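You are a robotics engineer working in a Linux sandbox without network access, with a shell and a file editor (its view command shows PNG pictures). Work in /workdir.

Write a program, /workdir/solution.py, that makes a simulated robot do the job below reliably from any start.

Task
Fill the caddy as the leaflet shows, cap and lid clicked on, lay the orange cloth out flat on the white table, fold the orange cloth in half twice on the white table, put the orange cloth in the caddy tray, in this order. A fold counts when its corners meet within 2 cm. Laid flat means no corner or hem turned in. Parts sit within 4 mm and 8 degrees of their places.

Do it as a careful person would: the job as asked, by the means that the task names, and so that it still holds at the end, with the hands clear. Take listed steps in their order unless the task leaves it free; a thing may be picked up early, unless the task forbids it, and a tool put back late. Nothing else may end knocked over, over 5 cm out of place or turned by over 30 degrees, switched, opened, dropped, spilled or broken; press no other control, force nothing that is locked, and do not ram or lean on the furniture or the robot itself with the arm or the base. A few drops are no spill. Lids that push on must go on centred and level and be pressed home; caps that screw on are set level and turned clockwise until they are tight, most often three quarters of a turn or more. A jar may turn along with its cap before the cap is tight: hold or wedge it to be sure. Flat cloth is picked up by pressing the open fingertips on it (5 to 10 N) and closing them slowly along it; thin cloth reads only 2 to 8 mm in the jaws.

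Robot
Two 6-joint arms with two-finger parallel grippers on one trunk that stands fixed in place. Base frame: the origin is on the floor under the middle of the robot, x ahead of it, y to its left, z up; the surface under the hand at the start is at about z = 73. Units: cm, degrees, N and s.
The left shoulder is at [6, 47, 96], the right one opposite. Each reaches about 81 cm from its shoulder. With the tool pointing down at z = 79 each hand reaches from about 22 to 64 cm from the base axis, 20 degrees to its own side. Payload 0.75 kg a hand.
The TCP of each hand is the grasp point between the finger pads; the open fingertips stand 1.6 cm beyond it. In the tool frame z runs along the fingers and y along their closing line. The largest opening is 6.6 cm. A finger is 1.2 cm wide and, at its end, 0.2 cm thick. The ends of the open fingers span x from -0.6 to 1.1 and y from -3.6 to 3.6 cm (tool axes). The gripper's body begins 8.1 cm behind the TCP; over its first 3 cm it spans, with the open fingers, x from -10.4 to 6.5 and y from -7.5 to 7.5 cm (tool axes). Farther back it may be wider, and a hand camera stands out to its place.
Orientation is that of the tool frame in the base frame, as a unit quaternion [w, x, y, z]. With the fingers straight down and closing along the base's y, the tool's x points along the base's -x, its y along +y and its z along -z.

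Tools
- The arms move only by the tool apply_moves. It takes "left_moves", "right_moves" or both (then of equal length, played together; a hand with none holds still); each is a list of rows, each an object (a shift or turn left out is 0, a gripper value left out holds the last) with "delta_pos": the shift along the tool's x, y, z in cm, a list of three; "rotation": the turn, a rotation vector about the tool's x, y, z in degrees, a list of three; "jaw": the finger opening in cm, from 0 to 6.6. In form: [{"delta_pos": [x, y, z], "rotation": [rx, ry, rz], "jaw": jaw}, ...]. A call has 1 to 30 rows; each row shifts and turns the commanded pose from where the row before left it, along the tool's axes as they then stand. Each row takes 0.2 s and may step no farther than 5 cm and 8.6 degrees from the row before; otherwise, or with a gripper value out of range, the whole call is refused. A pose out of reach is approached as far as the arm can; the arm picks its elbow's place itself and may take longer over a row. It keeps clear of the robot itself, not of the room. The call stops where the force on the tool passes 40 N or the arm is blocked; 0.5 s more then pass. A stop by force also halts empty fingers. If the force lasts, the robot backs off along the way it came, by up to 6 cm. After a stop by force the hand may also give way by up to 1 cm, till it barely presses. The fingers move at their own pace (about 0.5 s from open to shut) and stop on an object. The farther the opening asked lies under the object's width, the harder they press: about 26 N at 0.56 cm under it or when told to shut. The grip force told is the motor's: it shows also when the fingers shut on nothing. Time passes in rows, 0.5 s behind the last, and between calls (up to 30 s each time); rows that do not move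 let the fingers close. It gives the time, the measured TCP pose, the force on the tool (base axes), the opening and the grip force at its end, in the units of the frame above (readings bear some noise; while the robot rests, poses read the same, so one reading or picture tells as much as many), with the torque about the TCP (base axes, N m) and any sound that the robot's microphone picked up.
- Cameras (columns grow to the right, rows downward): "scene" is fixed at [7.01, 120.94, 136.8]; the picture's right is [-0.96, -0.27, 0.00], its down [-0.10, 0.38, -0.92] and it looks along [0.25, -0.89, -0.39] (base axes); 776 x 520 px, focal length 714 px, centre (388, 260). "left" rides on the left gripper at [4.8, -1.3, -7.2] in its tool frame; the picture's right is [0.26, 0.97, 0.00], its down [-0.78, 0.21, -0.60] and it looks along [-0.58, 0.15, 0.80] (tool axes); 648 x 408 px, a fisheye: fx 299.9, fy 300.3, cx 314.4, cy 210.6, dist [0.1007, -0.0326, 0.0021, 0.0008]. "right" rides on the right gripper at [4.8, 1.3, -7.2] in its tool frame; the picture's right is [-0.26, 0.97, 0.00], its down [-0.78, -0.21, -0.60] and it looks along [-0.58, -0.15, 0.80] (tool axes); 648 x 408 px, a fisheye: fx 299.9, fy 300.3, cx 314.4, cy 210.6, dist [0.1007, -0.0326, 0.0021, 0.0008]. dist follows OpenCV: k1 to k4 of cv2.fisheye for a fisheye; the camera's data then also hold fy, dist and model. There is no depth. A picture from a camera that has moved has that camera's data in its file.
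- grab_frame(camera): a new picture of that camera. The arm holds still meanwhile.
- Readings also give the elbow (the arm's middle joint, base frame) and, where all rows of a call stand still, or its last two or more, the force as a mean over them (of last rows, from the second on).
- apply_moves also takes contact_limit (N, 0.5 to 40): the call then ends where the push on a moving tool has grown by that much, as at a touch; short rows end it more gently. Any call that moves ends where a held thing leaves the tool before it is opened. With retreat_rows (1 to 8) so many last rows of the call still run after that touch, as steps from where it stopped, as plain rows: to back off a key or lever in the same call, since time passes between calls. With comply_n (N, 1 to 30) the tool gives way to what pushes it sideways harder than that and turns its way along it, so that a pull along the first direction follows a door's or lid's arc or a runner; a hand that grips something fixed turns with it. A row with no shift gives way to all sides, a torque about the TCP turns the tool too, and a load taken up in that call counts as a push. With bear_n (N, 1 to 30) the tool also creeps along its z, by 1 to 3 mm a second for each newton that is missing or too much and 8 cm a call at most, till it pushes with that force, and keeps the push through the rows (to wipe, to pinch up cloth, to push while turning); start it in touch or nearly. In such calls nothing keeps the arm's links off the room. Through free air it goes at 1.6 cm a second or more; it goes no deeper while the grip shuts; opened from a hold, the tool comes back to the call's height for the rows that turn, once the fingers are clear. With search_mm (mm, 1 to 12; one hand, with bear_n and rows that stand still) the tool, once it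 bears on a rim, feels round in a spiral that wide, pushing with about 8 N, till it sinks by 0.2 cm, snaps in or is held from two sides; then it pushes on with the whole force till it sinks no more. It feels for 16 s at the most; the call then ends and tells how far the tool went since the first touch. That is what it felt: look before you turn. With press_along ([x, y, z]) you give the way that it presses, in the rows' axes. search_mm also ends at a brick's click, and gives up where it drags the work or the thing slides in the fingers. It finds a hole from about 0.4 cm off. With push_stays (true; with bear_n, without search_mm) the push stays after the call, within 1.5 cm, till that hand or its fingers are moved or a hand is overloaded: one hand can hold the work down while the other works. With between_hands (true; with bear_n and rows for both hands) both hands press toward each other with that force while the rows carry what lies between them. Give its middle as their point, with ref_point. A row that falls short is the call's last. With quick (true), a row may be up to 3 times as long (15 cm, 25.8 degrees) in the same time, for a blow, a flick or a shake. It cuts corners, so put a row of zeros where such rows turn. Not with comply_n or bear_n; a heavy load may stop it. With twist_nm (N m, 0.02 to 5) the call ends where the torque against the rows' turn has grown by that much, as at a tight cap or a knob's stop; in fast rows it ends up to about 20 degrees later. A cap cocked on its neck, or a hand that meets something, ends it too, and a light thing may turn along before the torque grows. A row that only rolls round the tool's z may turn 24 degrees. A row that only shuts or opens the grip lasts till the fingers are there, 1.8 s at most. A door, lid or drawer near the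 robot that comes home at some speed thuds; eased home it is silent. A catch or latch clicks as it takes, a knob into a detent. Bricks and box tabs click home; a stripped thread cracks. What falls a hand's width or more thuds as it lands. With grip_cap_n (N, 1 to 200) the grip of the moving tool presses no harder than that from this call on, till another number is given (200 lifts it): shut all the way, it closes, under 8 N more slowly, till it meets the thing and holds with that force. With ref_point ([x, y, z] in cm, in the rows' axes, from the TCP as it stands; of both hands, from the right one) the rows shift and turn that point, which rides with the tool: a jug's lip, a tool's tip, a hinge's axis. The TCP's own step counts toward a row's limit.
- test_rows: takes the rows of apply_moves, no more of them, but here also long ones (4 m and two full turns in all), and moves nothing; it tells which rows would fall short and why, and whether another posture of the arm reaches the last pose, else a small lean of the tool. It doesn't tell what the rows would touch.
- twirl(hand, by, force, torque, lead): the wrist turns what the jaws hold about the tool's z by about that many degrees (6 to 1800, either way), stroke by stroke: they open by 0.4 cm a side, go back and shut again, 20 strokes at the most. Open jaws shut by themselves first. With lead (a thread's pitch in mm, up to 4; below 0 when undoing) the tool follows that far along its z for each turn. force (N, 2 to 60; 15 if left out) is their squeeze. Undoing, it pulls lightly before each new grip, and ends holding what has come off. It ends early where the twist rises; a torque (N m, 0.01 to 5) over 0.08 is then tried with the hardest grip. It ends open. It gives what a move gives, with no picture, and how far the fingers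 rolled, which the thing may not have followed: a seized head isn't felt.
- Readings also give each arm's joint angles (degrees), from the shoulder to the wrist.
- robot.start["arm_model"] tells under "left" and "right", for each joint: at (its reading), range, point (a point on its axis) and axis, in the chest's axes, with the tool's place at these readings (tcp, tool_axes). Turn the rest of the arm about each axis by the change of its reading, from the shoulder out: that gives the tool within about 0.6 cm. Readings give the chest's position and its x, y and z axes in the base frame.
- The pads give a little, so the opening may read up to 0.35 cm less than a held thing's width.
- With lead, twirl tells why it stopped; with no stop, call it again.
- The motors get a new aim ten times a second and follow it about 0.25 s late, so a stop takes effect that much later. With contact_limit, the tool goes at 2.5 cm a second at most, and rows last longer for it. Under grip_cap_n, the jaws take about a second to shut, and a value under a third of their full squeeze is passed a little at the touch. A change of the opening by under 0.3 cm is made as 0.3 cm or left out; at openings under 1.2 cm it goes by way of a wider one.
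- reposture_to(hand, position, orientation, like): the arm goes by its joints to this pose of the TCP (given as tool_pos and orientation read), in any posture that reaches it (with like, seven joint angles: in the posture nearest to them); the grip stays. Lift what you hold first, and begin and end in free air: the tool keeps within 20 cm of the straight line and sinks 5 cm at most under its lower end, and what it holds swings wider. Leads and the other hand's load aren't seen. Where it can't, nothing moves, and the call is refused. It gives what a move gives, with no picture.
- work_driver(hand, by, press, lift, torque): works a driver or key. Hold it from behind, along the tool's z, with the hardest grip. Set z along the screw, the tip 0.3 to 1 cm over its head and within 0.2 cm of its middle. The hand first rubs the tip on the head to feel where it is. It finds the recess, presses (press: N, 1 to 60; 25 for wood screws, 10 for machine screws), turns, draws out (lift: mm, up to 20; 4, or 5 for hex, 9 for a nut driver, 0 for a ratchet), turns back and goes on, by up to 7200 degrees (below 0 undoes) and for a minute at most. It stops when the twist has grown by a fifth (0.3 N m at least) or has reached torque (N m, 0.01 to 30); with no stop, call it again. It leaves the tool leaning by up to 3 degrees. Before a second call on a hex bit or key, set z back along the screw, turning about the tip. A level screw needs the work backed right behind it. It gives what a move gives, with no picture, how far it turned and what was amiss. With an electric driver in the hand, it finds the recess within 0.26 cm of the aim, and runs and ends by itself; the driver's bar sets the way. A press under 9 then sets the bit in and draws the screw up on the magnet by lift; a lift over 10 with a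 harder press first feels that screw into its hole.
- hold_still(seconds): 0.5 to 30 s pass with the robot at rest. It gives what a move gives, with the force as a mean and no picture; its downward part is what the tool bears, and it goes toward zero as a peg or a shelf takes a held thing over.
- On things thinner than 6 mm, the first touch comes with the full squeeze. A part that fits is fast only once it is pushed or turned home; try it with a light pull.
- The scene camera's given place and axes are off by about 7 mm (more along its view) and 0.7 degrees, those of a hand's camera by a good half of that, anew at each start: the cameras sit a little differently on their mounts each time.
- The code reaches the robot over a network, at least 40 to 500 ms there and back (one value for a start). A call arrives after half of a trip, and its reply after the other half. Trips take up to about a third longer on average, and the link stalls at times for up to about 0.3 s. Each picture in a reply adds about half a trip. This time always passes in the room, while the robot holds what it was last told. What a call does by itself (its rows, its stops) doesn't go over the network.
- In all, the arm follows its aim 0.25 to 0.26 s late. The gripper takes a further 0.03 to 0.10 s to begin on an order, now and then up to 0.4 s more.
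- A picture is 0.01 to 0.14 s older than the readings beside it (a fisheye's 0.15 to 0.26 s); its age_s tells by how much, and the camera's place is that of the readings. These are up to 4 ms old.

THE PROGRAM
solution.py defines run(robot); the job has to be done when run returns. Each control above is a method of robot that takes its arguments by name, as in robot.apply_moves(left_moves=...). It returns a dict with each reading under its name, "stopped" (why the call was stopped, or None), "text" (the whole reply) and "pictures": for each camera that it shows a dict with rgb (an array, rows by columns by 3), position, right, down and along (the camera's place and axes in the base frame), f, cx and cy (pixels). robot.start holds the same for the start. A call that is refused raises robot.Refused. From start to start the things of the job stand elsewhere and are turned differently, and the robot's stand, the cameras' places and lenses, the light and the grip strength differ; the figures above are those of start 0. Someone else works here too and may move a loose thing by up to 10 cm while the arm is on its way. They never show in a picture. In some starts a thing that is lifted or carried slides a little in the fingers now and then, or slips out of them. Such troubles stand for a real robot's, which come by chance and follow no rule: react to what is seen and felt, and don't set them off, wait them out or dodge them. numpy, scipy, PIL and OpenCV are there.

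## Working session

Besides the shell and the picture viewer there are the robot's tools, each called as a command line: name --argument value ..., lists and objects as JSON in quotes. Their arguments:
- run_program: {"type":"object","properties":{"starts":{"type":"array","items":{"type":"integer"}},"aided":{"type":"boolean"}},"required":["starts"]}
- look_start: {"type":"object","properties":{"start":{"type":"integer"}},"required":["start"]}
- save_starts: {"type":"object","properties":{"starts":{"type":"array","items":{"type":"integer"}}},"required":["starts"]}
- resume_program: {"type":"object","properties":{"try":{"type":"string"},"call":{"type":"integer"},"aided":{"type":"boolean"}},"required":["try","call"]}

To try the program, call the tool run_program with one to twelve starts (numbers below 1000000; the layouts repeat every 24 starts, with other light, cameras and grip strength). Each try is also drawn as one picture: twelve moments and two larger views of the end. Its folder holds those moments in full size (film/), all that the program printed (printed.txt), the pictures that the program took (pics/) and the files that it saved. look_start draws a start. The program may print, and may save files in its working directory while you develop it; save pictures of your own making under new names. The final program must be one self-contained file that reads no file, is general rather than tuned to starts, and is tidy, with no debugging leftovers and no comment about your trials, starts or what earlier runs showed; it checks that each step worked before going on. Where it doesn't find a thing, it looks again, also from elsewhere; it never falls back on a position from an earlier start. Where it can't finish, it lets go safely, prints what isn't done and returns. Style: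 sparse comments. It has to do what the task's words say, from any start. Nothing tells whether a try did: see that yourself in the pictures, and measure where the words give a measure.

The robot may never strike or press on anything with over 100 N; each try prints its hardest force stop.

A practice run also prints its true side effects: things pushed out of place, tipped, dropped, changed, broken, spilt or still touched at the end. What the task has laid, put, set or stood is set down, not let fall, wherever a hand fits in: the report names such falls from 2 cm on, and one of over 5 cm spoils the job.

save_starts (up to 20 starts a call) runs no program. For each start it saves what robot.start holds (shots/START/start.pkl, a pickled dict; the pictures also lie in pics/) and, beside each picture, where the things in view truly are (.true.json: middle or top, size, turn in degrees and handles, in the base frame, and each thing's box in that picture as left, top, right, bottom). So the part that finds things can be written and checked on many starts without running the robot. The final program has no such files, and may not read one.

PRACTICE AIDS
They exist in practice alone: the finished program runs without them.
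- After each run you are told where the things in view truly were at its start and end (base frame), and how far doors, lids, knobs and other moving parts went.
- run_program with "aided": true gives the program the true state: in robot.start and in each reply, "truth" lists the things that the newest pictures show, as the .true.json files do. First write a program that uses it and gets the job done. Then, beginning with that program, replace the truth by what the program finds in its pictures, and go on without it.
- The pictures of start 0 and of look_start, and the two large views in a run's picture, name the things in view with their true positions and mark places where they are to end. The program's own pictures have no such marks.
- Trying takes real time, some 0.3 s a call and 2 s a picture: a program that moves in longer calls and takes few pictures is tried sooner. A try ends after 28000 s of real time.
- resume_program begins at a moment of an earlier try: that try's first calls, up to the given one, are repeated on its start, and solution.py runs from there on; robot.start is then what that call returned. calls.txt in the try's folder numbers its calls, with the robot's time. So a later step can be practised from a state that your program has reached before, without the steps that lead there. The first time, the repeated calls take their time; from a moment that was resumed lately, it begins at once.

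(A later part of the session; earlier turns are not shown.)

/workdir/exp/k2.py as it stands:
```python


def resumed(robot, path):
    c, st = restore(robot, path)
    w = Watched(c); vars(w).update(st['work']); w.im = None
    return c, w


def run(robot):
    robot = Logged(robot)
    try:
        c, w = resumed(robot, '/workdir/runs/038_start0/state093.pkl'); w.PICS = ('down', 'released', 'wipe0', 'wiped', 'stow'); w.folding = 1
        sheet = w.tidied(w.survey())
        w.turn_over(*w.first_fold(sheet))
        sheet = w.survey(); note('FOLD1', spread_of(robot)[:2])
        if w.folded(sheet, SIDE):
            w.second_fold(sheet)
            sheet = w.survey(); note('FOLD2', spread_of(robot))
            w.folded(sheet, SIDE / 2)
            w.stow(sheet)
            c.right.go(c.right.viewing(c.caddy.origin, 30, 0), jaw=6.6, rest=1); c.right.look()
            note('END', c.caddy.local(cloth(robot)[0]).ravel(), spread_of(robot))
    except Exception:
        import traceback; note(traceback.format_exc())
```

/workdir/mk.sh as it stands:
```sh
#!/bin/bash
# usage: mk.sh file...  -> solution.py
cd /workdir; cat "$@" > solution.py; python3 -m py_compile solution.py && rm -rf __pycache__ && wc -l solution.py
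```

```bash
cd /workdir && sed -i 's/    n=f+1.6/    n=f+1.6; Folding.note_step=lambda s,l,*a: print("      ",l,*a) if l=="wipe0" else None; POLY[0]=rect(n,n+27,y-13.5,y+13.5); rb.label="tidy"; w.doubtful=1; w.tidied(w.survey())/' tmp/mock.py && python tmp/mock.py 0 2>&1 | cut -c1-260; ./mk.sh src/[a-i]_*.py exp/common.py exp/clothlog.py exp/k2.py
```

```text
tray 45.3 -20 y 9.5
       wipe0 [(array([53.8, 23. ]), 0, 0), (array([53.8, -4. ]), 0, 20)]
   flat True True
       wipe0 [(array([26.4, 23. ]), 0, 4), (array([26.4, -4. ]), 0, 4)]
    slide [38.8  2.5] 0 -90
       wipe0 [(array([25.2,  9. ]), 0, -16), (array([25.2, -4. ]), 0, -8)]
    True True
    True True ['Hl y-89 s0 p0', 'Hr y80 s-10 p28', 'Hl y89 s0 p-16', 'Hr y-100 s-10 p-24', 'Hr y90 s0 p8']
    {'': [6.1, 9.0, 1.2, 9.0], 'tidy': [1.1, 1.6, 20.4, 3.4], 'survey': [2.2, 3.7, 16.0, 2.8], 'fold1': [1.0, 0.5, 29.1, 0.3], 'slide': [3.9, 5.9, 12.0, 9.0], 'fold2': [1.1, 1.5, 26.1, -0.9], 'stow': [1.0, 1.5, 28.7, 9.0]} 540 3
tray 45.3 -25 y 4.5
       wipe0 [(array([53.8, 18. ]), 0, 0), (array([53.8, -9. ]), 0, 8)]
   flat True True
       wipe0 [(array([26.4, 18. ]), 0, 4), (array([26.4, -9. ]), 0, 4)]
    slide [38.8  0. ] 0 -90
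       wipe0 [(array([25.2,  6.6]), 0, -16), (array([25.2, -6.6]), 0, -8)]
    True True
    True True ['Hl y-89 s0 p4', 'Hr y90 s0 p20', 'Hl y90 s0 p-24', 'Hr y-100 s-10 p-16', 'Hr y90 s0 p0']
    {'': [6.1, 9.0, 1.2, 9.0], 'tidy': [1.6, 2.3, 8.9, 0.5], 'survey': [4.8, 3.7, 16.0, 3.0], 'fold1': [1.2, 0.5, 22.8, 0.3], 'slide': [4.9, 5.9, 12.0, 9.0], 'fold2': [0.8, 1.6, 28.2, -0.7], 'stow': [1.0, 1.3, 28.7, 9.0]} 531 3
tray 45.3 -40 y 1.0
       wipe0 [(array([53.8, 14.6]), 0, 0), (array([ 53.8, -12.4]), 0, 4)]
   flat True True
       wipe0 [(array([26.4, 14.6]), 0, 4), (array([ 26.4, -12.4]), 0, 4)]
    slide [38.8  0. ] 0 -90
       wipe0 [(array([25.2,  6.6]), 0, -16), (array([25.2, -6.6]), 0, -8)]
    True True
    True True ['Hl y-89 s0 p12', 'Hr y90 s0 p12', 'Hl y90 s0 p-24', 'Hr y-100 s-10 p-16', 'Hr y90 s0 p0']
    {'': [6.1, 9.0, 1.2, 9.0], 'tidy': [0.8, 5.4, 17.9, -0.3], 'survey': [5.4, 3.7, 16.0, 3.0], 'fold1': [1.3, 0.5, 22.8, 0.3], 'slide': [4.9, 5.9, 12.1, 9.0], 'fold2': [0.8, 1.6, 28.2, -0.7], 'stow': [1.0, 1.5, 28.7, 9.0]} 539 3
tray 50.3 -25 y 4.5
       wipe0 [(array([58.8, 18. ]), 0, 4), (array([58.8, -9. ]), 0, 20)]
   flat True True
       wipe0 [(array([31.4, 18. ]), 0, 0), (array([31.4, -9. ]), 0, 0)]
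    slide [41.  0.] 0 -90
       wipe0 [(array([27.6,  6.6]), -15, -8), (array([27.6, -6.6]), 15, -28)]
    True True
    True True ['Hl y-89 s0 p16', 'Hr y60 s-30 p24', 'Hl y109 s20 p-20', 'Hr y-110 s-20 p-20', 'Hr y90 s0 p4']
    {'': [6.1, 9.0, 1.2, 9.0], 'tidy': [1.7, 1.6, 20.4, 4.1], 'survey': [2.1, 6.0, 16.0, 2.9], 'fold1': [0.8, 0.8, 26.5, -1.1], 'slide': [3.5, 9.0, 12.6, 9.0], 'fold2': [1.0, 1.0, 28.4, -1.0], 'stow': [0.7, 1.5, 28.7, 9.0]} 548 2
tray 50.3 -30 y 1.0
       wipe0 [(array([58.8, 14.6]), 0, 12), (array([ 58.8, -12.4]), 0, 16)]
   flat True True
       wipe0 [(array([31.4, 14.6]), 0, 0), (array([ 31.4, -12.4]), 0, 0)]
    slide [41.  0.] 0 -90
       wipe0 [(array([27.6,  6.6]), -15, -8), (array([27.6, -6.6]), 15, -28)]
    True True
    True True ['Hl y-89 s0 p28', 'Hr y80 s-10 p24', 'Hl y109 s20 p-20', 'Hr y-110 s-20 p-20', 'Hr y90 s0 p4']
    {'': [6.1, 9.0, 1.2, 9.0], 'tidy': [2.2, 2.9, 16.5, 4.6], 'survey': [3.6, 6.0, 16.0, 2.9], 'fold1': [1.1, 1.3, 29.1, -1.1], 'slide': [3.5, 9.0, 12.8, 9.0], 'fold2': [1.0, 1.0, 28.4, -1.0], 'stow': [0.7, 1.5, 28.7, 9.0]} 547 2
2203 solution.py
```

```bash
cd /workdir && ls && wc -l src/*.py && cat exp/k2.py && cat exp/common.py exp/clothlog.py
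```

```text
exp
mk.sh
old
pics
runs
shots
solution.py
src
src_bak10
src_bak12
src_bak13
start0
tmp
    80 src/a_core.py
   135 src/b_view.py
   355 src/c_models.py
   296 src/d_arm.py
   150 src/e_cell.py
   117 src/f_sheet.py
   457 src/g_cloth.py
   150 src/h_fold.py
   317 src/i_fill.py
  2057 total


def resumed(robot, path):
    c, st = restore(robot, path)
    w = Watched(c); vars(w).update(st['work']); w.im = None
    return c, w


def run(robot):
    robot = Logged(robot)
    try:
        c, w = resumed(robot, '/workdir/runs/038_start0/state093.pkl'); w.PICS = ('down', 'released', 'wipe0', 'wiped', 'stow'); w.folding = 1
        sheet = w.tidied(w.survey())
        w.turn_over(*w.first_fold(sheet))
        sheet = w.survey(); note('FOLD1', spread_of(robot)[:2])
        if w.folded(sheet, SIDE):
            w.second_fold(sheet)
            sheet = w.survey(); note('FOLD2', spread_of(robot))
            w.folded(sheet, SIDE / 2)
            w.stow(sheet)
            c.right.go(c.right.viewing(c.caddy.origin, 30, 0), jaw=6.6, rest=1); c.right.look()
            note('END', c.caddy.local(cloth(robot)[0]).ravel(), spread_of(robot))
    except Exception:
        import traceback; note(traceback.format_exc())

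import pickle, time, os


class Logged:
    def __init__(self, robot):
        self._r = robot; self.start = robot.start; self.Refused = robot.Refused
        self._f = open('log.pkl', 'wb'); self.n = 0; self.t0 = time.time(); self.last = robot.start; self.truth = {}
        self._dump('start', {}, robot.start)
    def _dump(self, name, kw, r):
        r = dict(r)
        for t in r.get('truth') or []: self.truth[t['name']] = t
        if r.get('pictures'):
            r['pictures'] = {c: dict(p, rgb=None) for c, p in r['pictures'].items()}
        pickle.dump((self.n, name, kw, r, time.time() - self.t0), self._f); self._f.flush()
    def __getattr__(self, name):
        fn = getattr(self._r, name)
        def call(**kw):
            r = fn(**kw); self.n += 1; self.last = r
            self._dump(name, kw, r)
            if r.get('stopped') or 'out of reach' in r['text']: note(self.n, 'STOP', (r.get('stopped') or '')[:90] or [l for l in r['text'].split(chr(10)) if 'out of reach' in l][0][:120])
            return r
        return call

np.set_printoptions(precision=2, suppress=True, linewidth=170)
START = int(os.getcwd().split('start')[-1]) if 'start' in os.getcwd() else -1
_notes = open('notes.txt', 'w')
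def note(*a):
    print(*[round(float(x), 2) if isinstance(x, (float, np.floating)) else x for x in a], file=_notes, flush=True)


def cloth(robot):
    t = robot.truth['orange cloth']
    return np.array(t['own_corners']), t


def spread_of(robot):
    C = cloth(robot)[0]; return np.array(sorted(norm(C[i] - C[j]) for i in range(4) for j in range(i))).round(1)


def dump_state(c, **more):
    st = dict(arms={a.side: {k: v for k, v in vars(a).items() if k not in ('rig', 'mount')} for a in c.arms},
              mounts={a.side: vars(a.mount) for a in c.arms}, caddy=vars(c.caddy), truth=c.robot.truth, n=c.robot.n,
              parts=[(p.base, p.placed, p.foot, p.hidden) for p in c.parts],
              cell={k: v for k, v in vars(c).items() if k not in ('robot', 'left', 'right', 'arms', 'caddy', 'parts', 'views')}, **more)
    pickle.dump(st, open('state%03d.pkl' % c.robot.n, 'wb'))


def restore(robot, path):
    st = pickle.load(open(path, 'rb'))
    c = object.__new__(Cell); c.robot = robot; vars(c).update(st['cell']); c.views = []
    for side in ('left', 'right'):
        a = object.__new__(Arm); vars(a).update(st['arms'][side]); a.rig = c
        a.mount = object.__new__(Mount); vars(a.mount).update(st['mounts'][side])
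        setattr(c, side, a)
    c.arms = (c.left, c.right); c.caddy = Caddy(); vars(c.caddy).update(st['caddy']); c.parts = make_parts()
    for p, s in zip(c.parts, st['parts']): p.base, p.placed, p.foot, p.hidden = s
    for k, t in st['truth'].items(): robot.truth.setdefault(k, t)
    robot.n = st['n']
    return c, st


def clear_parts(c):
    o = c.caddy.origin; last = None
    for n in ['screen spray', 'putty tin', 'spray cap', 'putty lid']:
        t = c.robot.truth.get(n)
        if t is None or t['centre'][1] < o[1] + 9.5: continue
        p = vec(*t['centre']); z = 77 if n == 'screen spray' else 73.2
        arm = c.right if p[1] < 0 else c.left
        if last not in (None, arm): c.park(last)
        last = arm
        q = arm.tip_at(at(p, z)); arm.go(raised(q, 14), raised(q, 3), q, jaw=6.6, step=4.8); arm.jaw(0, rest=1)
        g = arm.tip_at(vec(o[0] - 24.5, p[1], z + 14), None)
        arm.go(raised(q, 12), g, step=4.8); arm.jaw(6.6)

def plan_pic(v, x=(20, 66), y=(-32, 36), cell=0.16):
    g = np.stack(np.meshgrid(np.arange(x[1], x[0], -cell), np.arange(y[1], y[0], -cell), indexing='ij'), -1)
    px = v.pixels(np.dstack([g, np.full(g.shape[:2], 73.2)]))
    im = sample(v.rgb / v.white * 215, px); ok = v.sees(px)
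    return np.clip(im, 0, 255)[:, :, ::-1], ok, lambda p: tuple(int(round(a)) for a in ((y[1] - p[1]) / cell, (x[1] - p[0]) / cell))


class Enough(Exception): pass


class Watched(Folding):
    k = 0; im = None; LIMIT = 99; CAP = 1e9; PICS = False
    def save(self):
        if self.im is not None: cv2.imwrite('s%02d.png' % self.k, self.im)
    def dump(self):
        dump_state(self.cell, work={k: v for k, v in vars(self).items() if k not in ('cell', 'left', 'right', 'views', 'im', 'f')})
    def survey(self):
        S = super().survey(); robot = self.cell.robot
        y = round(S.middle[1])
        a, oa, f = plan_pic(self.views[-1][0], y=(y - 23, y + 23))
        self.im = np.ascontiguousarray(a.astype(np.uint8)); self.f = f; self.k += 1
        txt = ''; q, stray = S.quad()
        if self.k == 1: note('ROOM', self.front, self.right_end, self.left_end)
        shape = '' if q is None else 'sides %s diag %s stray %.1f' % (np.linalg.norm(q - np.roll(q, 1, 0), axis=1).round(1), np.linalg.norm(q - np.roll(q, 2, 0), axis=1)[:2].round(1), stray)
        if 'orange cloth' in robot.truth:
            C, t = cloth(robot); txt = '%.2f' % t['lies_open']
            for i, p in enumerate(C): cv2.circle(self.im, f(p), 3, [(255, 0, 0), (255, 255, 0), (255, 0, 255), (255, 255, 255)][i], -1 if p[2] < 73.22 else 1)
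            note(robot.n, 'SURVEY', self.k, 'area', S.area / 729, 'open', txt, C.round(1).ravel(), spread_of(robot), shape if S.area > 0.8 * 729 else '')
        else: note(robot.n, 'SURVEY', self.k, 'area', S.area / 729, shape)
        for c in S.corners: cv2.circle(self.im, f(c.p), 1, (0, 200, 0), -1)
        cv2.putText(self.im, '%d/%d a%.2f %s' % (START, self.k, S.area / 729, txt), (4, 14), 0, .5, (0, 0, 255), 1)
        self.save(); self.dump(); pickle.dump(S, open('sheet%02d.pkl' % self.k, 'wb')) if False else None
        if (self.k > self.LIMIT or time.time() - robot.t0 > self.CAP) and not getattr(self, 'folding', 0) and not self.is_flat(S): raise Enough()
        return S
    def note_grasp(self, g, attempt):
        arm = g.arm; s = g.stance; line = toward(s.q[3] + 90) * s.opening / 2; t = arm.tip[:2]
        note(self.cell.robot.n, ' ', type(g).__name__, arm.side[0], attempt, 'corner', g.corner.round(1), 'off', (arm.tip - tip_of(s.q)).round(1), 'yaw', round(s.q[3]), 'skew', s.skew, 'pitch', s.pitch,
             'op', s.opening, *(('depth', g.depth, 'inset', g.inset, 'level', g.level, 'margin', g.margin_note) if isinstance(g, Hem) else ()), 'GAP', arm.gap)
        col = ((0, 0, 0) if isinstance(g, Pinch) else (200, 0, 0)) if arm.gap > 0.07 else (0, 0, 255)
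        cv2.line(self.im, self.f(t + line), self.f(t - line), col, 2); cv2.putText(self.im, '%.2f' % arm.gap, self.f(t + (1.5, 2)), 0, .35, col, 1); self.save()
    def note_step(self, label, *a):
        c = self.cell; shown = label.split()[0] in self.PICS if self.PICS else False
        if shown: min(c.arms, key=lambda x: (x.gap > 2, x.sign)).look()
        fresh = (shown or label.startswith('landed') or label.startswith('land ') or label.startswith('trail')) and 'orange cloth' in c.robot.truth
        note(c.robot.n, '  ', label, *a, *['%s %s %.2f' % (x.side[0].upper(), x.tip.round(1), x.gap) for x in c.arms if x.gap < 2], '|', ' '.join(str(p) for p in cloth(c.robot)[0]) if fresh else '')
    def shake_out(self, sheet):
        note('  SHAKE'); return super().shake_out(sheet)
```

```bash
cd /workdir && cat src/g_cloth.py src/h_fold.py
```

```text
# ---------------------------------------------------------------- taking hold of the cloth

Stance = collections.namedtuple('Stance', 'cost q skew pitch opening')


class Grip:
    """A hand's hold near a corner of the cloth. along leads from the corner along an edge, inward away from that edge.

    skew is how far the fingers' closing line is turned for the sake of reach, spin how far the cloth is turned once lifted.
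    """

    def __init__(self, arm, sheet, corner, along, inward, spin=0.0, layers=1):
        self.arm, self.sheet, self.corner, self.along, self.inward = arm, sheet, corner, along, inward
        self.spin, self.layers, self.stance, self.facing = spin, layers, None, -45 * arm.sign

    def follow(self, sheet, within):
        seen = sheet.corner_near(self.corner, within)
        self.sheet, self.corner = sheet, seen.p if seen else self.corner

    def stances(self, balls, front, attempt):
        """Poses on the table that are within reach and clear of the balls, near the one chosen before if there is one."""
        arm, stances = self.arm, []
        balls = sunk(balls[np.linalg.norm(balls[:, :2] - self.corner, axis=1) < 28], 0, 4)
        spare, room = (0.4, 0.5) if self.stance else (1.0, 0.9)
        for skew in self.SKEWS:
            closing = self.closing() + skew
            middle, opening, misfit = self.place(toward(closing), attempt)
            if misfit > 7 or middle[0] - opening / 2 * abs(toward(closing)[0]) < front + 0.3:
                continue
            for yaw in (arm.yaw_at(middle, closing + s) for s in (-90, 90)):
                twist = abs(self.hanging_yaw(yaw, skew) - self.facing)
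                if twist > 150 or self.stance and abs(yaw - self.stance.q[3]) > 35:
                    continue
                for pitch in range(-36, 37, 4):
                    q, shut = (tip_pose(at(middle + shift * toward(closing), TABLE), yaw, pitch * toward(yaw) + roll * toward(closing))
                               for shift, roll in ((0, self.roll(opening, attempt)),
                                                   (self.pull(opening), self.roll(0, attempt) + self.DEFLECTION)))
                    if (all(arm.spare(raised(p, -1)) > spare for p in (q, shut))
                            and min(clearance(q, opening, balls), clearance(shut, 0, balls)) > room):
                        stances.append(Stance(misfit + 0.025 * abs(pitch) + 0.02 * abs(skew) + 0.006 * twist, q, skew, pitch, opening))
        return stances

    def hanging_yaw(self, yaw, skew):
        return yaw + self.spin

    def line(self):
        return toward(self.closing() + self.stance.skew)

    def rolled(self, q, by, shift=0.0):
        return tip_pose(tip_of(q) + at(shift * self.line(), 0), q[3], q[4:] + by * self.line())

    def roll(self, gap, attempt):
        return 0.0

    def pull(self, opening):
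        return 0.0

    def pinned(self):
        return None

    def shutting(self, shares, attempt):
        """Rows that narrow the opening to shares of what it is."""
        arm, q = self.arm, self.arm.aim
        actual = (arm.now[4:] - self.stance.pitch * toward(self.stance.q[3])) @ self.line()
        poses = [self.rolled(q, self.roll(arm.gap * s, attempt) + self.DEFLECTION * (1 - s) - actual, self.pull(arm.gap) * (1 - s))
                 for s in shares]
        return [dict(row, jaw=float(arm.gap * s)) for row, s in zip(arm.rows(poses), shares)]


class Pinch(Grip):
    """Both fingertips stand on the cloth, at least a margin inside its outline, and gather its top layer."""
    SKEWS, FORCE, PARTING, DEFLECTION = range(-90, 90, 15), 8, 4.5, 0

    def __init__(self, *args, margin=0.7, **more):
        super().__init__(*args, **more)
        self.margin = margin

    def closing(self):
        return heading(self.along)

    def place(self, line, attempt):
        opening = 4.0 + 0.5 * attempt
        middles = self.corner + np.moveaxis(np.mgrid[-9:9.1:0.25, -9:9.1:0.25], 0, -1).reshape(-1, 2)
        inside = np.min([self.sheet.depth(middles + s * (opening / 2 + 0.1) * line + t * across(line))
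                         for s in (-1, 1) for t in (-0.5, 0.5)], axis=0)
        costs = np.linalg.norm(middles - self.corner - self.along, axis=1) + 5 * np.maximum(self.margin + 0.2 * attempt - inside, 0)
        return middles[costs.argmin()], opening, costs.min() - 1.5 * (self.margin - 0.7)


class Hem(Grip):
    """One finger pins the cloth while the other, on the table, pushes its edge up between them."""
    SKEWS, FORCE, PARTING, DEFLECTION, THICK, MARGIN = range(-40, 41, 10), 14, 1.7, 2, 0.11, 1.0

    def __init__(self, *args, inset=1.7, depth=2.3, **more):
        super().__init__(*args, **more)
        self.wanted, self.inset, self.depth, self.level, self.pin = (inset, depth), inset, depth, 0.0, None

    def closing(self):
        return heading(self.inward)

    def hanging_yaw(self, yaw, skew):
        return yaw - skew + self.spin

    def roll(self, gap, attempt):
        """The lean that keeps the outer finger on the table while the inner one stands on the cloth."""
        return min(7.0, math.degrees(self.THICK * self.layers / max(gap, 1.6))) + (0, -1.5, 2)[attempt]

    def pull(self, opening):
        """How far the hand moves inward as it shuts. More than keeps the inner finger still takes the lower layers too."""
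        return opening * (0.72 if self.layers > 1 else 0.5)

    def to_edge(self, pin, line):
        steps = np.arange(0, 6, 0.05)
        inside = np.max([self.sheet.depth(pin - steps[:, None] * line + t * across(line)) for t in (-0.6, 0, 0.6)], 0)
        return steps[np.argmax(np.r_[inside[:-1] < 0, True])]

    def place(self, line, attempt):
        inset, depth = self.wanted
        pins = self.corner + depth * self.inward + np.arange(inset, inset + 5, 0.2)[:, None] * self.along
        k = int(np.argmax(self.sheet.depth(pins) > 1.0))
        opening = self.to_edge(pins[k], line) + self.MARGIN
        return pins[k] - opening / 2 * line, opening, 2 + 0.2 * k if 2.4 < opening < 6.3 else math.inf

    def pinned(self):
        """Notes which point of the cloth the inner finger stands on. Gives the shift that the hand needs, if any."""
        arm, line, opening = self.arm, self.line(), self.stance.opening
        self.level = arm.tip[2] - TABLE - 0.1 * self.layers
        self.follow(Sheet(*self.sheet.groups, [arm.look()], level=arm.tip[2]), 1.5)
        self.pin = arm.tip[:2] + opening / 2 * line
        self.depth, self.inset = (self.pin - self.corner) @ self.inward, (self.pin - self.corner) @ self.along
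        margin, aside = opening - self.to_edge(self.pin, line), max(self.wanted[0] - self.inset, 0)
        self.margin_note = margin
        if abs(margin - self.MARGIN) > 0.75 or aside > 0.7:
            return capped((margin - self.MARGIN) * line + aside * self.along, 1.5)

    def landing(self):
        """The turn and the pitch that keep the hand within its wrist's range and off the other one, near the robot."""
        outward = self.arm.sign * self.stance.q[3] > 0
        return vec(-self.stance.skew - 18 * self.arm.sign, -15) if outward else vec(-self.stance.skew, 9)

    def pose(self, p, z, lean, turned=0.0, pitch=None):
        """The hand over a point, leaned inward and turned from the way it took hold, and pitched as the reach asks."""
        yaw, line = self.stance.q[3] + turned, toward(self.closing() + self.stance.skew + turned)
        wanted = self.stance.pitch if pitch is None else pitch
        poses = [tip_pose(at(p, TABLE + self.level + z), yaw, lean * line + pitch * toward(yaw))
                 for pitch in sorted(range(-40, 41, 2), key=lambda pitch: abs(pitch - wanted))]
        return next((q for q in poses if self.arm.spare(q) > 0.7), max(poses, key=self.arm.spare))


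class Wipe(Grip):
    """One finger pins the cloth while the other, opening just above it, strokes a curled corner flat."""
    SKEWS, FORCE, DEFLECTION = range(-30, 31, 15), 8, 0

    def closing(self):
        return heading(self.inward + 0.7 * self.along)

    def place(self, line, attempt):
        return self.corner + line, 6.0, 0

    def stances(self, balls, front, attempt):
        self.facing = self.arm.aim[3]
        return super().stances(balls, front - 4, attempt)

    def roll(self, gap, attempt):
        return -4.0

    def pull(self, opening):
        return opening / 2 - 0.3

    def opening(self):
        actual = (self.arm.now[4:] - self.stance.pitch * toward(self.stance.q[3])) @ self.line()
        gaps = np.r_[np.linspace(0.6, self.stance.opening, 9), self.stance.opening]
        poses = [self.rolled(self.arm.aim, self.roll(gap, 0) - actual, -self.pull(gap)) for gap in gaps]
        return [dict(row, jaw=float(gap)) for row, gap in zip(self.arm.rows(poses), gaps)]


class Handling:
    def __init__(self, cell):
        self.cell, self.left, self.right = cell, cell.left, cell.right
        self.middle, self.front = vec(46, cell.caddy.origin[1] + 26), None

    def survey(self):
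        """The cloth's outline from high up, with both hands clear of it."""
        for attempt in range(4):
            target = at(np.clip(self.middle, (36, -14), (50, 14)), TABLE)
            self.cell.go({arm: [raised(arm.aim, max(0, 82 - arm.aim[2])), arm.viewing(target, 48, -85 * arm.sign, (0, -7 * arm.sign))]
                          for arm in self.cell.arms}, step=4.8, jaw=6.6, rest=1)
            self.views = [[self.right.look()]]
            sheet = Sheet(*self.views)
            if not sheet.whole or self.front is None:
                self.views.insert(0, [self.left.look()])
                sheet = Sheet(*self.views)
            if self.front is None:
                self.front, _, self.right_end, self.left_end = self.cell.free_table(sum(self.views, self.cell.views))
            if sheet.found and (sheet.whole or attempt):
                self.middle = sheet.middle
                return sheet
            self.middle = sheet.middle if sheet.found else vec(40, (-14, 14, 0, 0)[attempt])
        raise Trouble('the cloth was not found')

    def plan(self, grips, held=(), attempt=0):
        """Chooses the grips' stances so that the hands also keep clear of each other. Tells whether there are any."""
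        balls, options = np.vstack([self.cell.obstacles()] + [hand_balls(grip.arm.now) for grip in held]), []
        for grip in grips:
            options.append(grip.stances(balls, self.front, attempt))
            if not options[-1]:
                return False
        costs = sum(np.ix_(*[[stance.cost for stance in stances] for stances in options]))
        if len(grips) > 1:
            others = np.array([sunk(hand_balls(stance.q), -3, 0, 3) for stance in options[1]])
            room = np.array([clearance(stance.q, stance.opening, others) for stance in options[0]])
            costs = costs + np.where(room > 0.5, 0.5 * np.maximum(2 - room, 0), math.inf)
        if costs.min() == math.inf:
            return False
        for grip, stances, k in zip(grips, options, np.unravel_index(costs.argmin(), costs.shape)):
            grip.stance = stances[k]
        return True

    def hover(self, grips):
        ways = {}
        for grip in grips:
            over = grip.arm.eased(raised(grip.stance.q, 7))
            ways[grip.arm] = [grip.arm.eased(raised(over, np.clip(grip.arm.aim[2] - over[2], 0, 9))), over]
        self.cell.go(ways, step=4.8, jaw=4.5, rest=1)

    def close(self, grips, attempt):
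        """Stands the open fingertips down, presses and shuts them slowly, with all hands at once."""
        cell = self.cell
        poses = {grip.arm: grip.stance.q for grip in grips}
        cell.go({arm: [raised(q, 3.2)] for arm, q in poses.items()}, jaw={grip.arm: grip.stance.opening for grip in grips})
        cell.creep({arm: raised(q, 0.9) for arm, q in poses.items()}, 0.7, False)
        for grip in grips:
            for tries_left in (2, 1, 0):
                grip.arm.press(grip.FORCE + attempt, rest=4)
                shift = grip.pinned()
                if shift is None or not tries_left:
                    break
                self.note_step('repin', shift, grip.margin_note)
                q = tip_pose(grip.arm.tip + at(shift, 0), grip.stance.q[3], grip.stance.q[4:])
                grip.arm.creep(raised(grip.arm.now, 1.2), 0.7, False)
                grip.arm.creep(raised(q, 1.2), 0.7, False)
                grip.arm.creep(raised(q, 0.2), 0.5, False)
        for _ in range(3):
            shares = np.r_[np.linspace(1, 0, int(max(arm.gap for arm in poses) / 0.45) + 2)[1:], 0, 0]
            stopped = cell.press({grip.arm: grip.shutting(shares, attempt) for grip in grips},
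                                 float(np.mean([grip.FORCE for grip in grips])) + attempt)
            if stopped in (None, 'out of reach'):
                break
        if stopped:
            cell.play({arm: [{'jaw': 0.0}] * 3 for arm in poses})

    def smooth(self, wipes):
        """Strokes corners flat, with both hands at once where they have room."""
        if not self.plan(wipes):
            for wipe in wipes if len(wipes) > 1 else ():
                self.cell.park(*[arm for arm in self.cell.arms if arm is not wipe.arm])
                self.smooth([wipe])
            return
        starts = {wipe.arm: wipe.rolled(wipe.stance.q, 0, wipe.pull(wipe.stance.opening)) for wipe in wipes}
        self.cell.go({arm: [arm.eased(raised(q, np.clip(arm.aim[2] - q[2], 4, 16))), raised(q, 3.5)] for arm, q in starts.items()},
                     step=4.8, jaw=0.6)
        self.cell.creep({arm: raised(q, 1) for arm, q in starts.items()}, 0.7, False)
        self.cell.press({arm: [{}] * 5 for arm in starts}, Wipe.FORCE)
        self.note_step('wipe0', [(w.corner.round(1), w.stance.skew, w.stance.pitch) for w in wipes])
        self.cell.press({wipe.arm: wipe.opening() for wipe in wipes}, Wipe.FORCE)
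        self.cell.go({arm: [raised(arm.aim, 2), raised(arm.aim, 6)] for arm in starts}, step=2)
        self.note_step('wiped')

    def take(self, grips):
        """Looks closely and takes hold; a hand that misses tries again. Tells whether all hands hold the cloth."""
        held, empty = [], grips
        for attempt in range(3):
            self.hover(empty)
            for grip in empty:
                grip.follow(Sheet(*self.views, [grip.arm.look()], level=TABLE + 0.15 * grip.layers), 3.0)
            if not all(grip.sheet.found for grip in empty) or not self.plan(empty, held, attempt):
                self.note_step('no plan')
                break
            self.close(empty, attempt)
            for grip in empty:
                self.note_grasp(grip, attempt)
            held = [grip for grip in grips if 0.07 < grip.arm.gap < 1.6]
            empty = [grip for grip in grips if grip not in held]
            if not empty:
                return True
            self.cell.go({grip.arm: [raised(grip.arm.aim, 2)] for grip in empty}, jaw=2.0)
        self.let_go(held, vec(0, 0))
        return False
< truncated lines 291-335 >
..., across(c.sides[0])) if c.runs[0] > c.runs[1] else (c, c.sides[1], -across(c.sides[1]))
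                        for c in (a, b)]
            else:
                continue
            options.append((score + 0.15 * abs(line[1]) + daring * self.chance.normal(), ends))

        def grip(arm, hems, spin, corner, *ways):
            if hems and (self.hems_only or share > 0.62 and corner.trueness > 0.3):
                return Hem(arm, sheet, corner.p, *ways, spin)
            return Pinch(arm, sheet, corner.p, *ways, spin, margin=3.0 if stuck and corner.angle > 70 else 0.7)

        for _, ends in sorted(options, key=lambda option: -option[0])[:8]:
            ends.sort(key=lambda end: -end[0].p[1])
            for (a, b), hems in itertools.product((ends, ends[::-1]), (True, False) if self.hems_only or share > 0.62 else [False]):
                spin = wrap(90 - heading(a[0].p - b[0].p))
                if abs(spin) < 105:
                    yield [grip(arm, hems, spin, *end) for arm, end in zip(self.cell.arms, (a, b))]

    def abreast(self, grips, span, x, z):
        """Poses of both hands that hold the cloth across the table, leaned apart as far as they need to be."""
        y = self.centre_for(span + 3.5)
        for lean in range(0, 40, 4):
            poses = {g.arm: g.arm.tip_at(vec(x, y + g.arm.sign * span / 2, TABLE + z), g.hanging_yaw(g.stance.q[3], g.stance.skew),
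                                         (0, -g.arm.sign * lean)) for g in grips}
            if clearance(poses[self.left], 0.2, hand_balls(poses[self.right])) > 2:
                break
        return poses

    def carry(self, grips, span, way, step=3.0):
        poses = [self.abreast(grips, span, self.front + x, z) for x, z in way]
        return self.cell.go({grip.arm: [p[grip.arm] for p in poses] for grip in grips}, step) is None and self.holding(grips)

    def lift(self, grips, span):
        """Raises both hands and turns them about their middle till they are abreast."""
        goals, start = self.abreast(grips, span, self.front + 7, 30), (self.left.tip + self.right.tip) / 2
        shift, ways = sum(map(tip_of, goals.values())) / 2 - start, {}
        for grip in grips:
            q, ways[grip.arm] = grip.arm.aim, []
            for share, z in ((0, 8), (0.25, 18), (0.5, 24), (0.75, 28)):
                R = turn([0, 0, share * grip.spin])
                tip = at(start + share * shift + R @ (grip.arm.tip - start), grip.arm.tip[2] + z)
                ways[grip.arm].append(tip_pose(tip, q[3] + share * grip.spin, R[:2, :2] @ q[4:]))
            ways[grip.arm].append(goals[grip.arm])
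        self.cell.go(ways)

    def spread(self, grips):
        """Lifts the cloth, draws it taut, and trails it over the table's edge, which wipes it smooth."""
        span = norm((self.left.tip - self.right.tip)[:2]) - 0.5
        self.lift(grips, span)
        while span < 35 and self.holding(grips):
            wanted = span + 2.2
            self.carry(grips, wanted, [(7, 30)])
            span = min(wanted, norm(self.left.tip - self.right.tip) + 0.5)
            if wanted - span > 0.7:
                span -= 1.1
                break
        self.note_step('taut', span)
        end = np.interp(span, (28, 32), (SIDE - 0.6, 22))
        if self.holding(grips) and self.carry(grips, span, [(-4, 30), (-4, 30), (-4, 30), (-4, 13)], 2.5):
            self.note_step('hang')
            self.carry(grips, span, [(8, 10), (end - 8, 5.5), (end - 2.5, 2), (end, 0.8)])
            self.note_step('laid')
        else:
            self.carry(grips, span, [(4, 28), (end - 4, 1)])
        self.doubtful, self.middle = self.front + end, vec(self.front + 16, self.centre_for(span + 3.5))
        self.let_go(grips, vec(1, 0))

    def shake_out(self, sheet):
        """Lifts the cloth by one corner and trails it across the middle of the table."""
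        corners = sorted(sheet.corners, key=lambda c: c.angle + 15 * self.chance.normal())
        grips = [(Hem if self.hems_only else Pinch)(arm, sheet, c.p, c.sides[0], across(c.sides[0]))
                 for c in corners for arm in sorted(self.cell.arms, key=lambda arm: -arm.sign * c.p[1])]
        grip = next((grip for grip in grips if self.plan([grip])), None)
        if grip is None:
            return False
        arm, y = grip.arm, self.centre_for(36)
        self.cell.park(*[other for other in self.cell.arms if other is not arm])
        if not self.take([grip]):
            return False
        way = [arm.tip_at(vec(self.front + x, y + arm.sign * side, TABLE + z))
               for x, side, z in ((17, -8, 38), (17, -6, 31), (15, 7, 17), (14, 14, 4), (14, 15, 0.6))]
        arm.go(raised(arm.aim, 8), raised(arm.aim, 22), *way)
        self.let_go([grip], vec(0, arm.sign))
        self.doubtful, self.middle = None, vec(self.front + 15, y)
        return True

    def is_flat(self, sheet, slack=0.0):
        corners, stray = sheet.quad()
        if stray > 1.1 + slack or sheet.area < (0.94 - 0.04 * slack) * SIDE ** 2:
            return False
        sides, diagonals = (np.linalg.norm(corners - np.roll(corners, k, 0), axis=1) for k in (1, 2))
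        return sides.min() > SIDE - 1.1 - slack and diagonals.min() > 1.414 * SIDE - 1.5 - slack and corners[:, 0].min() > self.front

    def tidied(self, sheet):
        """A cloth that lies nearly flat, with the corners that it was held by stroked out."""
        corners, stray = sheet.quad()
        if stray > 2.5 or sheet.area < 0.88 * SIDE ** 2 or self.doubtful is None:
            return sheet
        near_right, near_left, far_right, far_left = in_order(corners)
        inward = unit(near_left + near_right - far_left - far_right)
        self.smooth([Wipe(arm, sheet, corner - 0.4 * inward, arm.sign * across(inward), inward)
                     for arm, corner in zip(self.cell.arms, (far_left, far_right))])
        return self.survey()

    def lay_flat(self, ready):
        """Lifts and lays the cloth till it lies flat and ready(sheet) gives something, which is returned."""
        areas = []
        for lift in range(16):
            sheet = self.tidied(self.survey())
            areas.append(sheet.area / SIDE ** 2)
            result = self.is_flat(sheet, min(0.7, 0.2 * sum(area > 0.9 for area in areas[:-1]))) and ready(sheet)
            if result:
                return result
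            stuck = len(areas) > 2 and 0.42 < min(areas[-3:]) and max(areas[-3:]) < 0.56
            grips = next((pair for pair in self.pairs(sheet, 0.03 * lift, stuck) if self.plan(pair)), None)
            if grips and self.take(grips):
                self.spread(grips)
                areas, self.hems_only = [] if stuck else areas, False
            elif not grips and self.shake_out(sheet):
                self.hems_only = False
            else:
                self.hems_only = not self.hems_only
        raise Trouble('the cloth would not lie flat')


# ---------------------------------------------------------------- folding it and putting it away

def box_of(sheet):
    return in_order(cv2.boxPoints(cv2.minAreaRect(np.float32(sheet.outline))).astype(float))


class Folding(Spreading):
    LEAN, PEEL, BEYOND, INSET = 25, 1.1, 0.2, 2.8

    def far_hems(self, sheet, corners, layers):
        """The far hems and the near corners, if both hands can take hold. Close together, they stand back to back."""
        near_right, near_left, far_right, far_left = corners
        inward = unit(near_left + near_right - far_left - far_right)
        hems = [Hem(arm, sheet, corner, arm.sign * across(inward), inward, layers=layers, inset=self.INSET)
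                for arm, corner in zip(self.cell.arms, (far_left, far_right))]
        for hem in hems if layers > 1 else ():
            hem.facing = 90 * hem.arm.sign
        return inward[0] < -0.97 and self.plan(hems) and (hems, [near_left, near_right])

    def turn_over(self, hems, targets):
        """Takes hems and carries them over, till their corners lie on the targets."""
        if not self.take(hems):
            return False
        out = -hems[0].inward * max(0.5, max(self.front + 1.8, 28) - min(target[0] for target in targets))
        starts, targets = [hem.pin + out for hem in hems], [target + out for target in targets]

        def poses(over, height, droop=0.0):
            goals = {}
            for hem, start, target in zip(hems, starts, targets):
                p = start + over * (target + hem.inset * hem.along + (self.BEYOND - hem.depth) * hem.inward - start)
                lean = min(8 + (self.LEAN - 8) * over ** 1.5, 5 * (p[0] - 27))
                turned, pitch = (0, hem.stance.pitch) + min(1, 1.5 * over) * (hem.landing() - (0, hem.stance.pitch))
                goals[hem.arm] = hem.pose(p, max(height * (SIDE / 2 - hem.depth), 1.4) + droop, -lean, turned, pitch)
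            return goals

        def through(*way):
            way = [poses(*point, 0.8) for point in way]
            self.cell.go({hem.arm: [goals[hem.arm] for goals in way] for hem in hems}, step=2.2, rest=1)

        for way in (((0, 0.16), (0.1, 0.42), (0.27, 0.75), (0.5, self.PEEL), (0.68, 0.98)), [(0.85, 0.64)]):
            through(*way)
            for k, hem in enumerate(hems):
                seen = Sheet([hem.arm.look()], level=TABLE + hem.level + 0.15 * hem.layers).corner_near(targets[k], 4)
                self.note_step('land %s target %s seen %s' % (hem.arm.side[0], targets[k].round(1), seen and (seen.p.round(1), round(seen.angle))))
                targets[k] = seen.p if seen and abs(seen.angle - 90) < 20 else targets[k]
        self.cell.creep(poses(0.96, 0.32), 1.2)
        self.cell.creep(poses(1, 0), 0.6)
        self.note_step('down', [tip_of(q).round(1) for q in poses(1, 0).values()])
        held = self.holding(hems)
        self.let_go(hems, hems[0].inward)
        self.note_step('released')
        self.smooth([Wipe(hem.arm, None, target, hem.along, -hem.inward) for hem, target in zip(hems, targets)])
        self.cell.go({hem.arm: [hem.pose(target - hem.inward + 1.5 * hem.along, 7, 0, *hem.landing())]
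                      for hem, target in zip(hems, targets)}, jaw=6.6, rest=1)
        for hem in hems:
            hem.arm.look()
            self.note_step('landed')
        self.middle = np.mean(targets, 0) - SIDE / 4 * hems[0].inward
        return held

    def slide(self, start, yaw, goal, by):
        """Stands the open fingertips on the folded cloth and slides it to a point, turning it by an angle."""
        arm = self.left

        def on_way(share, z):
            turned = yaw + share * by / 0.85  # the cloth slips a little as it turns
            return tip_pose(at(start + min(1, 1.6 * share) * (goal - start), z), turned, 12 * toward(turned))

        self.cell.park(self.right)
        arm.go(on_way(0, 90), on_way(0, TABLE + 4), step=4.8, jaw=6.6)
        arm.creep(on_way(0, TABLE + 1.3), 0.9)
        arm.press(12, rest=4)
        self.note_step('slide0', arm.tip.round(1), arm.now[3:].round(1))
        z, steps = tip_of(arm.aim)[2], int(max(norm(goal - start) / 0.7, abs(by) / 5)) + 2
        self.cell.press({arm: arm.rows([on_way(min(1, k / steps), z) for k in range(1, steps + 2)])}, 12)
        self.cell.press({arm: arm.rows([arm.aim + np.r_[s * (goal - arm.tip[:2]), 0, 0, 0, 0] for s in (0.4, 0.8, 1.1, 1.1)])}, 12)
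        self.note_step('slide1', arm.tip.round(1), arm.now[3:].round(1))
        arm.go(raised(arm.aim, 2), raised(arm.aim, 7), step=1.5)
        self.middle = goal

    def first_fold(self, sheet):
        placed = abs(sheet.middle[1] - self.centre_for(SIDE)) < 4 and sheet.middle[0] < self.front + 20
        return placed and self.far_hems(sheet, in_order(sheet.quad()[0]), 1)

    def second_fold(self, sheet):
        """Slides the folded cloth round till it points away from the robot, and folds it again."""
        goal = vec(min(self.front + 0.5, 27.5) + SIDE / 2, max(0, self.right_end + 13))
        for _ in range(3):
            near_right, near_left, far_right, _ = corners = box_of(sheet)
            length = max(near_left - near_right, far_right - near_right, key=norm)
            by = -((heading(length) + 45) % 180 - 45)
            fold = abs(by) < 8 and norm(sheet.middle - goal) < 2.5 and self.far_hems(sheet, corners, 2)
            if fold:
                return self.turn_over(*fold)
            self.slide(sheet.middle, -90 - by, goal, by)
            sheet = self.survey()
            if not self.folded(sheet, SIDE):
                break
        return False

    def folded(self, sheet, length):
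        """Whether the outline is that of an evenly folded cloth."""
        a, b, c, _ = box_of(sheet)
        short, long = sorted((norm(b - a), norm(c - a)))
        self.note_step('box %.2f x %.2f fill %.3f' % (long, short, sheet.area / short / long))
        return -2.2 < long - length < 1.8 and -2 < short - SIDE / 2 < 1.5 and sheet.area > 0.82 * short * long

    def stow(self, sheet):
        """Takes the cloth by its last fold and trails it over the tray's wall."""
        loose, _, corner, other = box_of(sheet)
        inward, arm = unit(loose - corner), self.right
        self.cell.park(self.left)
        self.cell.find_caddy(arm)
        caddy = self.cell.caddy
        turned = wrap(caddy.yaw + 90 - heading(inward))
        hem = Hem(arm, sheet, corner, unit(other - corner), inward, turned, 4, inset=norm(other - corner) / 2, depth=3.0)
        if not self.plan([hem]) or not self.take([hem]):
            return False
        x, start = hem.inset - norm(other - corner) / 2, arm.tip[:2]
        arm.go(*[hem.pose(start - out * inward + side * across(inward), z, 8, share * turned)
                 for out, side, z, share in ((1, 0, 3, 0), (2, 0, 8, 0), (1, 1, 12, 0.5), (1, 5, 10, 1))], step=2)
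        self.note_step('stow up')
        for ahead, z in ((min(20, caddy.local(arm.tip)[1] - 4), 7), (9, 6.5), (1, 5.5), (-3.5, 3.5)):
            if not self.holding([hem]):
                self.middle = arm.tip[:2] + (0, 5)
                return False
            arm.go(hem.pose(caddy.world([x, ahead, 0]), z, self.LEAN, turned, 14), step=2.2)
            self.note_step('trail')
        arm.creep(hem.pose(caddy.world([x, -5, 0]), 2, self.LEAN, turned, 14), 0.8)
        self.note_step('stow down', caddy.local(arm.tip))
        self.let_go([hem], -toward(caddy.yaw + 90) / 2)
        self.middle = caddy.origin[:2]
        return True

    def finish(self):
        for _ in range(4):
            hems, targets = self.lay_flat(self.first_fold)
            self.note_step('FLAT')
            self.turn_over(hems, targets)
            self.doubtful = self.middle[0] - SIDE / 4
            sheet = self.survey()
            if self.folded(sheet, SIDE):
                self.second_fold(sheet)
                self.doubtful = None
                sheet = self.survey()
                if self.folded(sheet, SIDE / 2) and self.stow(sheet):
                    return
        raise Trouble('the cloth would not fold evenly')
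```

resume_program --try "038_start0" --call 93 --aided true

```text
start 0: the program ran to its end; ended at 369 s after 130 calls; force stops 0; side effects: care spray on the floor; care cap on the floor; care lid on the floor; picture: runs/040_start0/film.png
truly, at the start (base frame, cm): screen spray middle [31.5, -15.2, 77.8], turned 131.0 degrees; dust brush middle [28.4, -21.0, 79.1], turned -84.0 degrees; putty tin middle [28.5, -33.4, 74.8], turned -22.0 degrees; spray cap middle [34.3, 11.9, 74.5], turned 134.0 degrees; putty lid middle [36.2, -3.2, 73.6], turned 49.0 degrees; orange cloth middle [53.6, 0.9, 74.7], its own corners [[44.5, 8.4, 74.0], [47.2, 2.6, 73.1], [54.4, -11.3, 73.1], [58.9, 3.6, 75.0]], 30% lying open; white table top [56.8, 28.0, 73.0], turned -90.0 degrees; caddy tray top [45.3, -25.0, 73.6], turned -90.0 degrees; brush stand middle [28.4, -21.0, 74.2], turned -84.0 degrees; cleaning caddy middle [48.2, -25.0, 74.8], turned -90.0 degrees; leaflet middle [77.2, -3.2, 86.3], turned -91.0 degrees; green t-shirt middle [50.2, 49.2, 76.5], its own corners (two of the hem, then the upper outer ends) [[52.6, 43.1, 73.1], [47.9, 48.2, 73.1], [51.2, 59.9, 73.1], [54.0, 51.6, 73.1]], the middle of its top edge [52.3, 50.7, 80.7], 17% lying open
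truly, at the end (base frame, cm): screen spray middle [-1.6, -52.5, 1.6], turned 60.0 degrees; dust brush middle [28.4, -21.0, 79.1], turned -84.0 degrees; putty tin middle [28.5, -33.4, 74.8], turned -22.0 degrees; putty lid middle [0.2, -44.9, 0.6], turned -4.0 degrees; orange cloth middle [46.0, -23.4, 74.0], its own corners [[52.2, -16.1, 74.6], [51.8, -20.8, 74.1], [51.6, -16.0, 74.2], [51.7, -16.2, 74.2]], 28% lying open; white table top [56.8, 28.0, 73.0], turned -90.0 degrees; caddy tray top [45.3, -25.0, 73.6], turned -90.0 degrees; brush stand middle [28.4, -21.0, 74.2], turned -84.0 degrees; cleaning caddy middle [48.2, -25.0, 74.8], turned -90.0 degrees; green t-shirt middle [50.2, 49.2, 76.5], its own corners (two of the hem, then the upper outer ends) [[52.6, 43.1, 73.1], [47.9, 48.2, 73.1], [51.2, 59.9, 73.1], [54.0, 51.6, 73.1]], the middle of its top edge [52.3, 50.7, 80.7], 17% lying open; leaflet middle [77.2, -3.2, 86.3], turned -91.0 degrees
```

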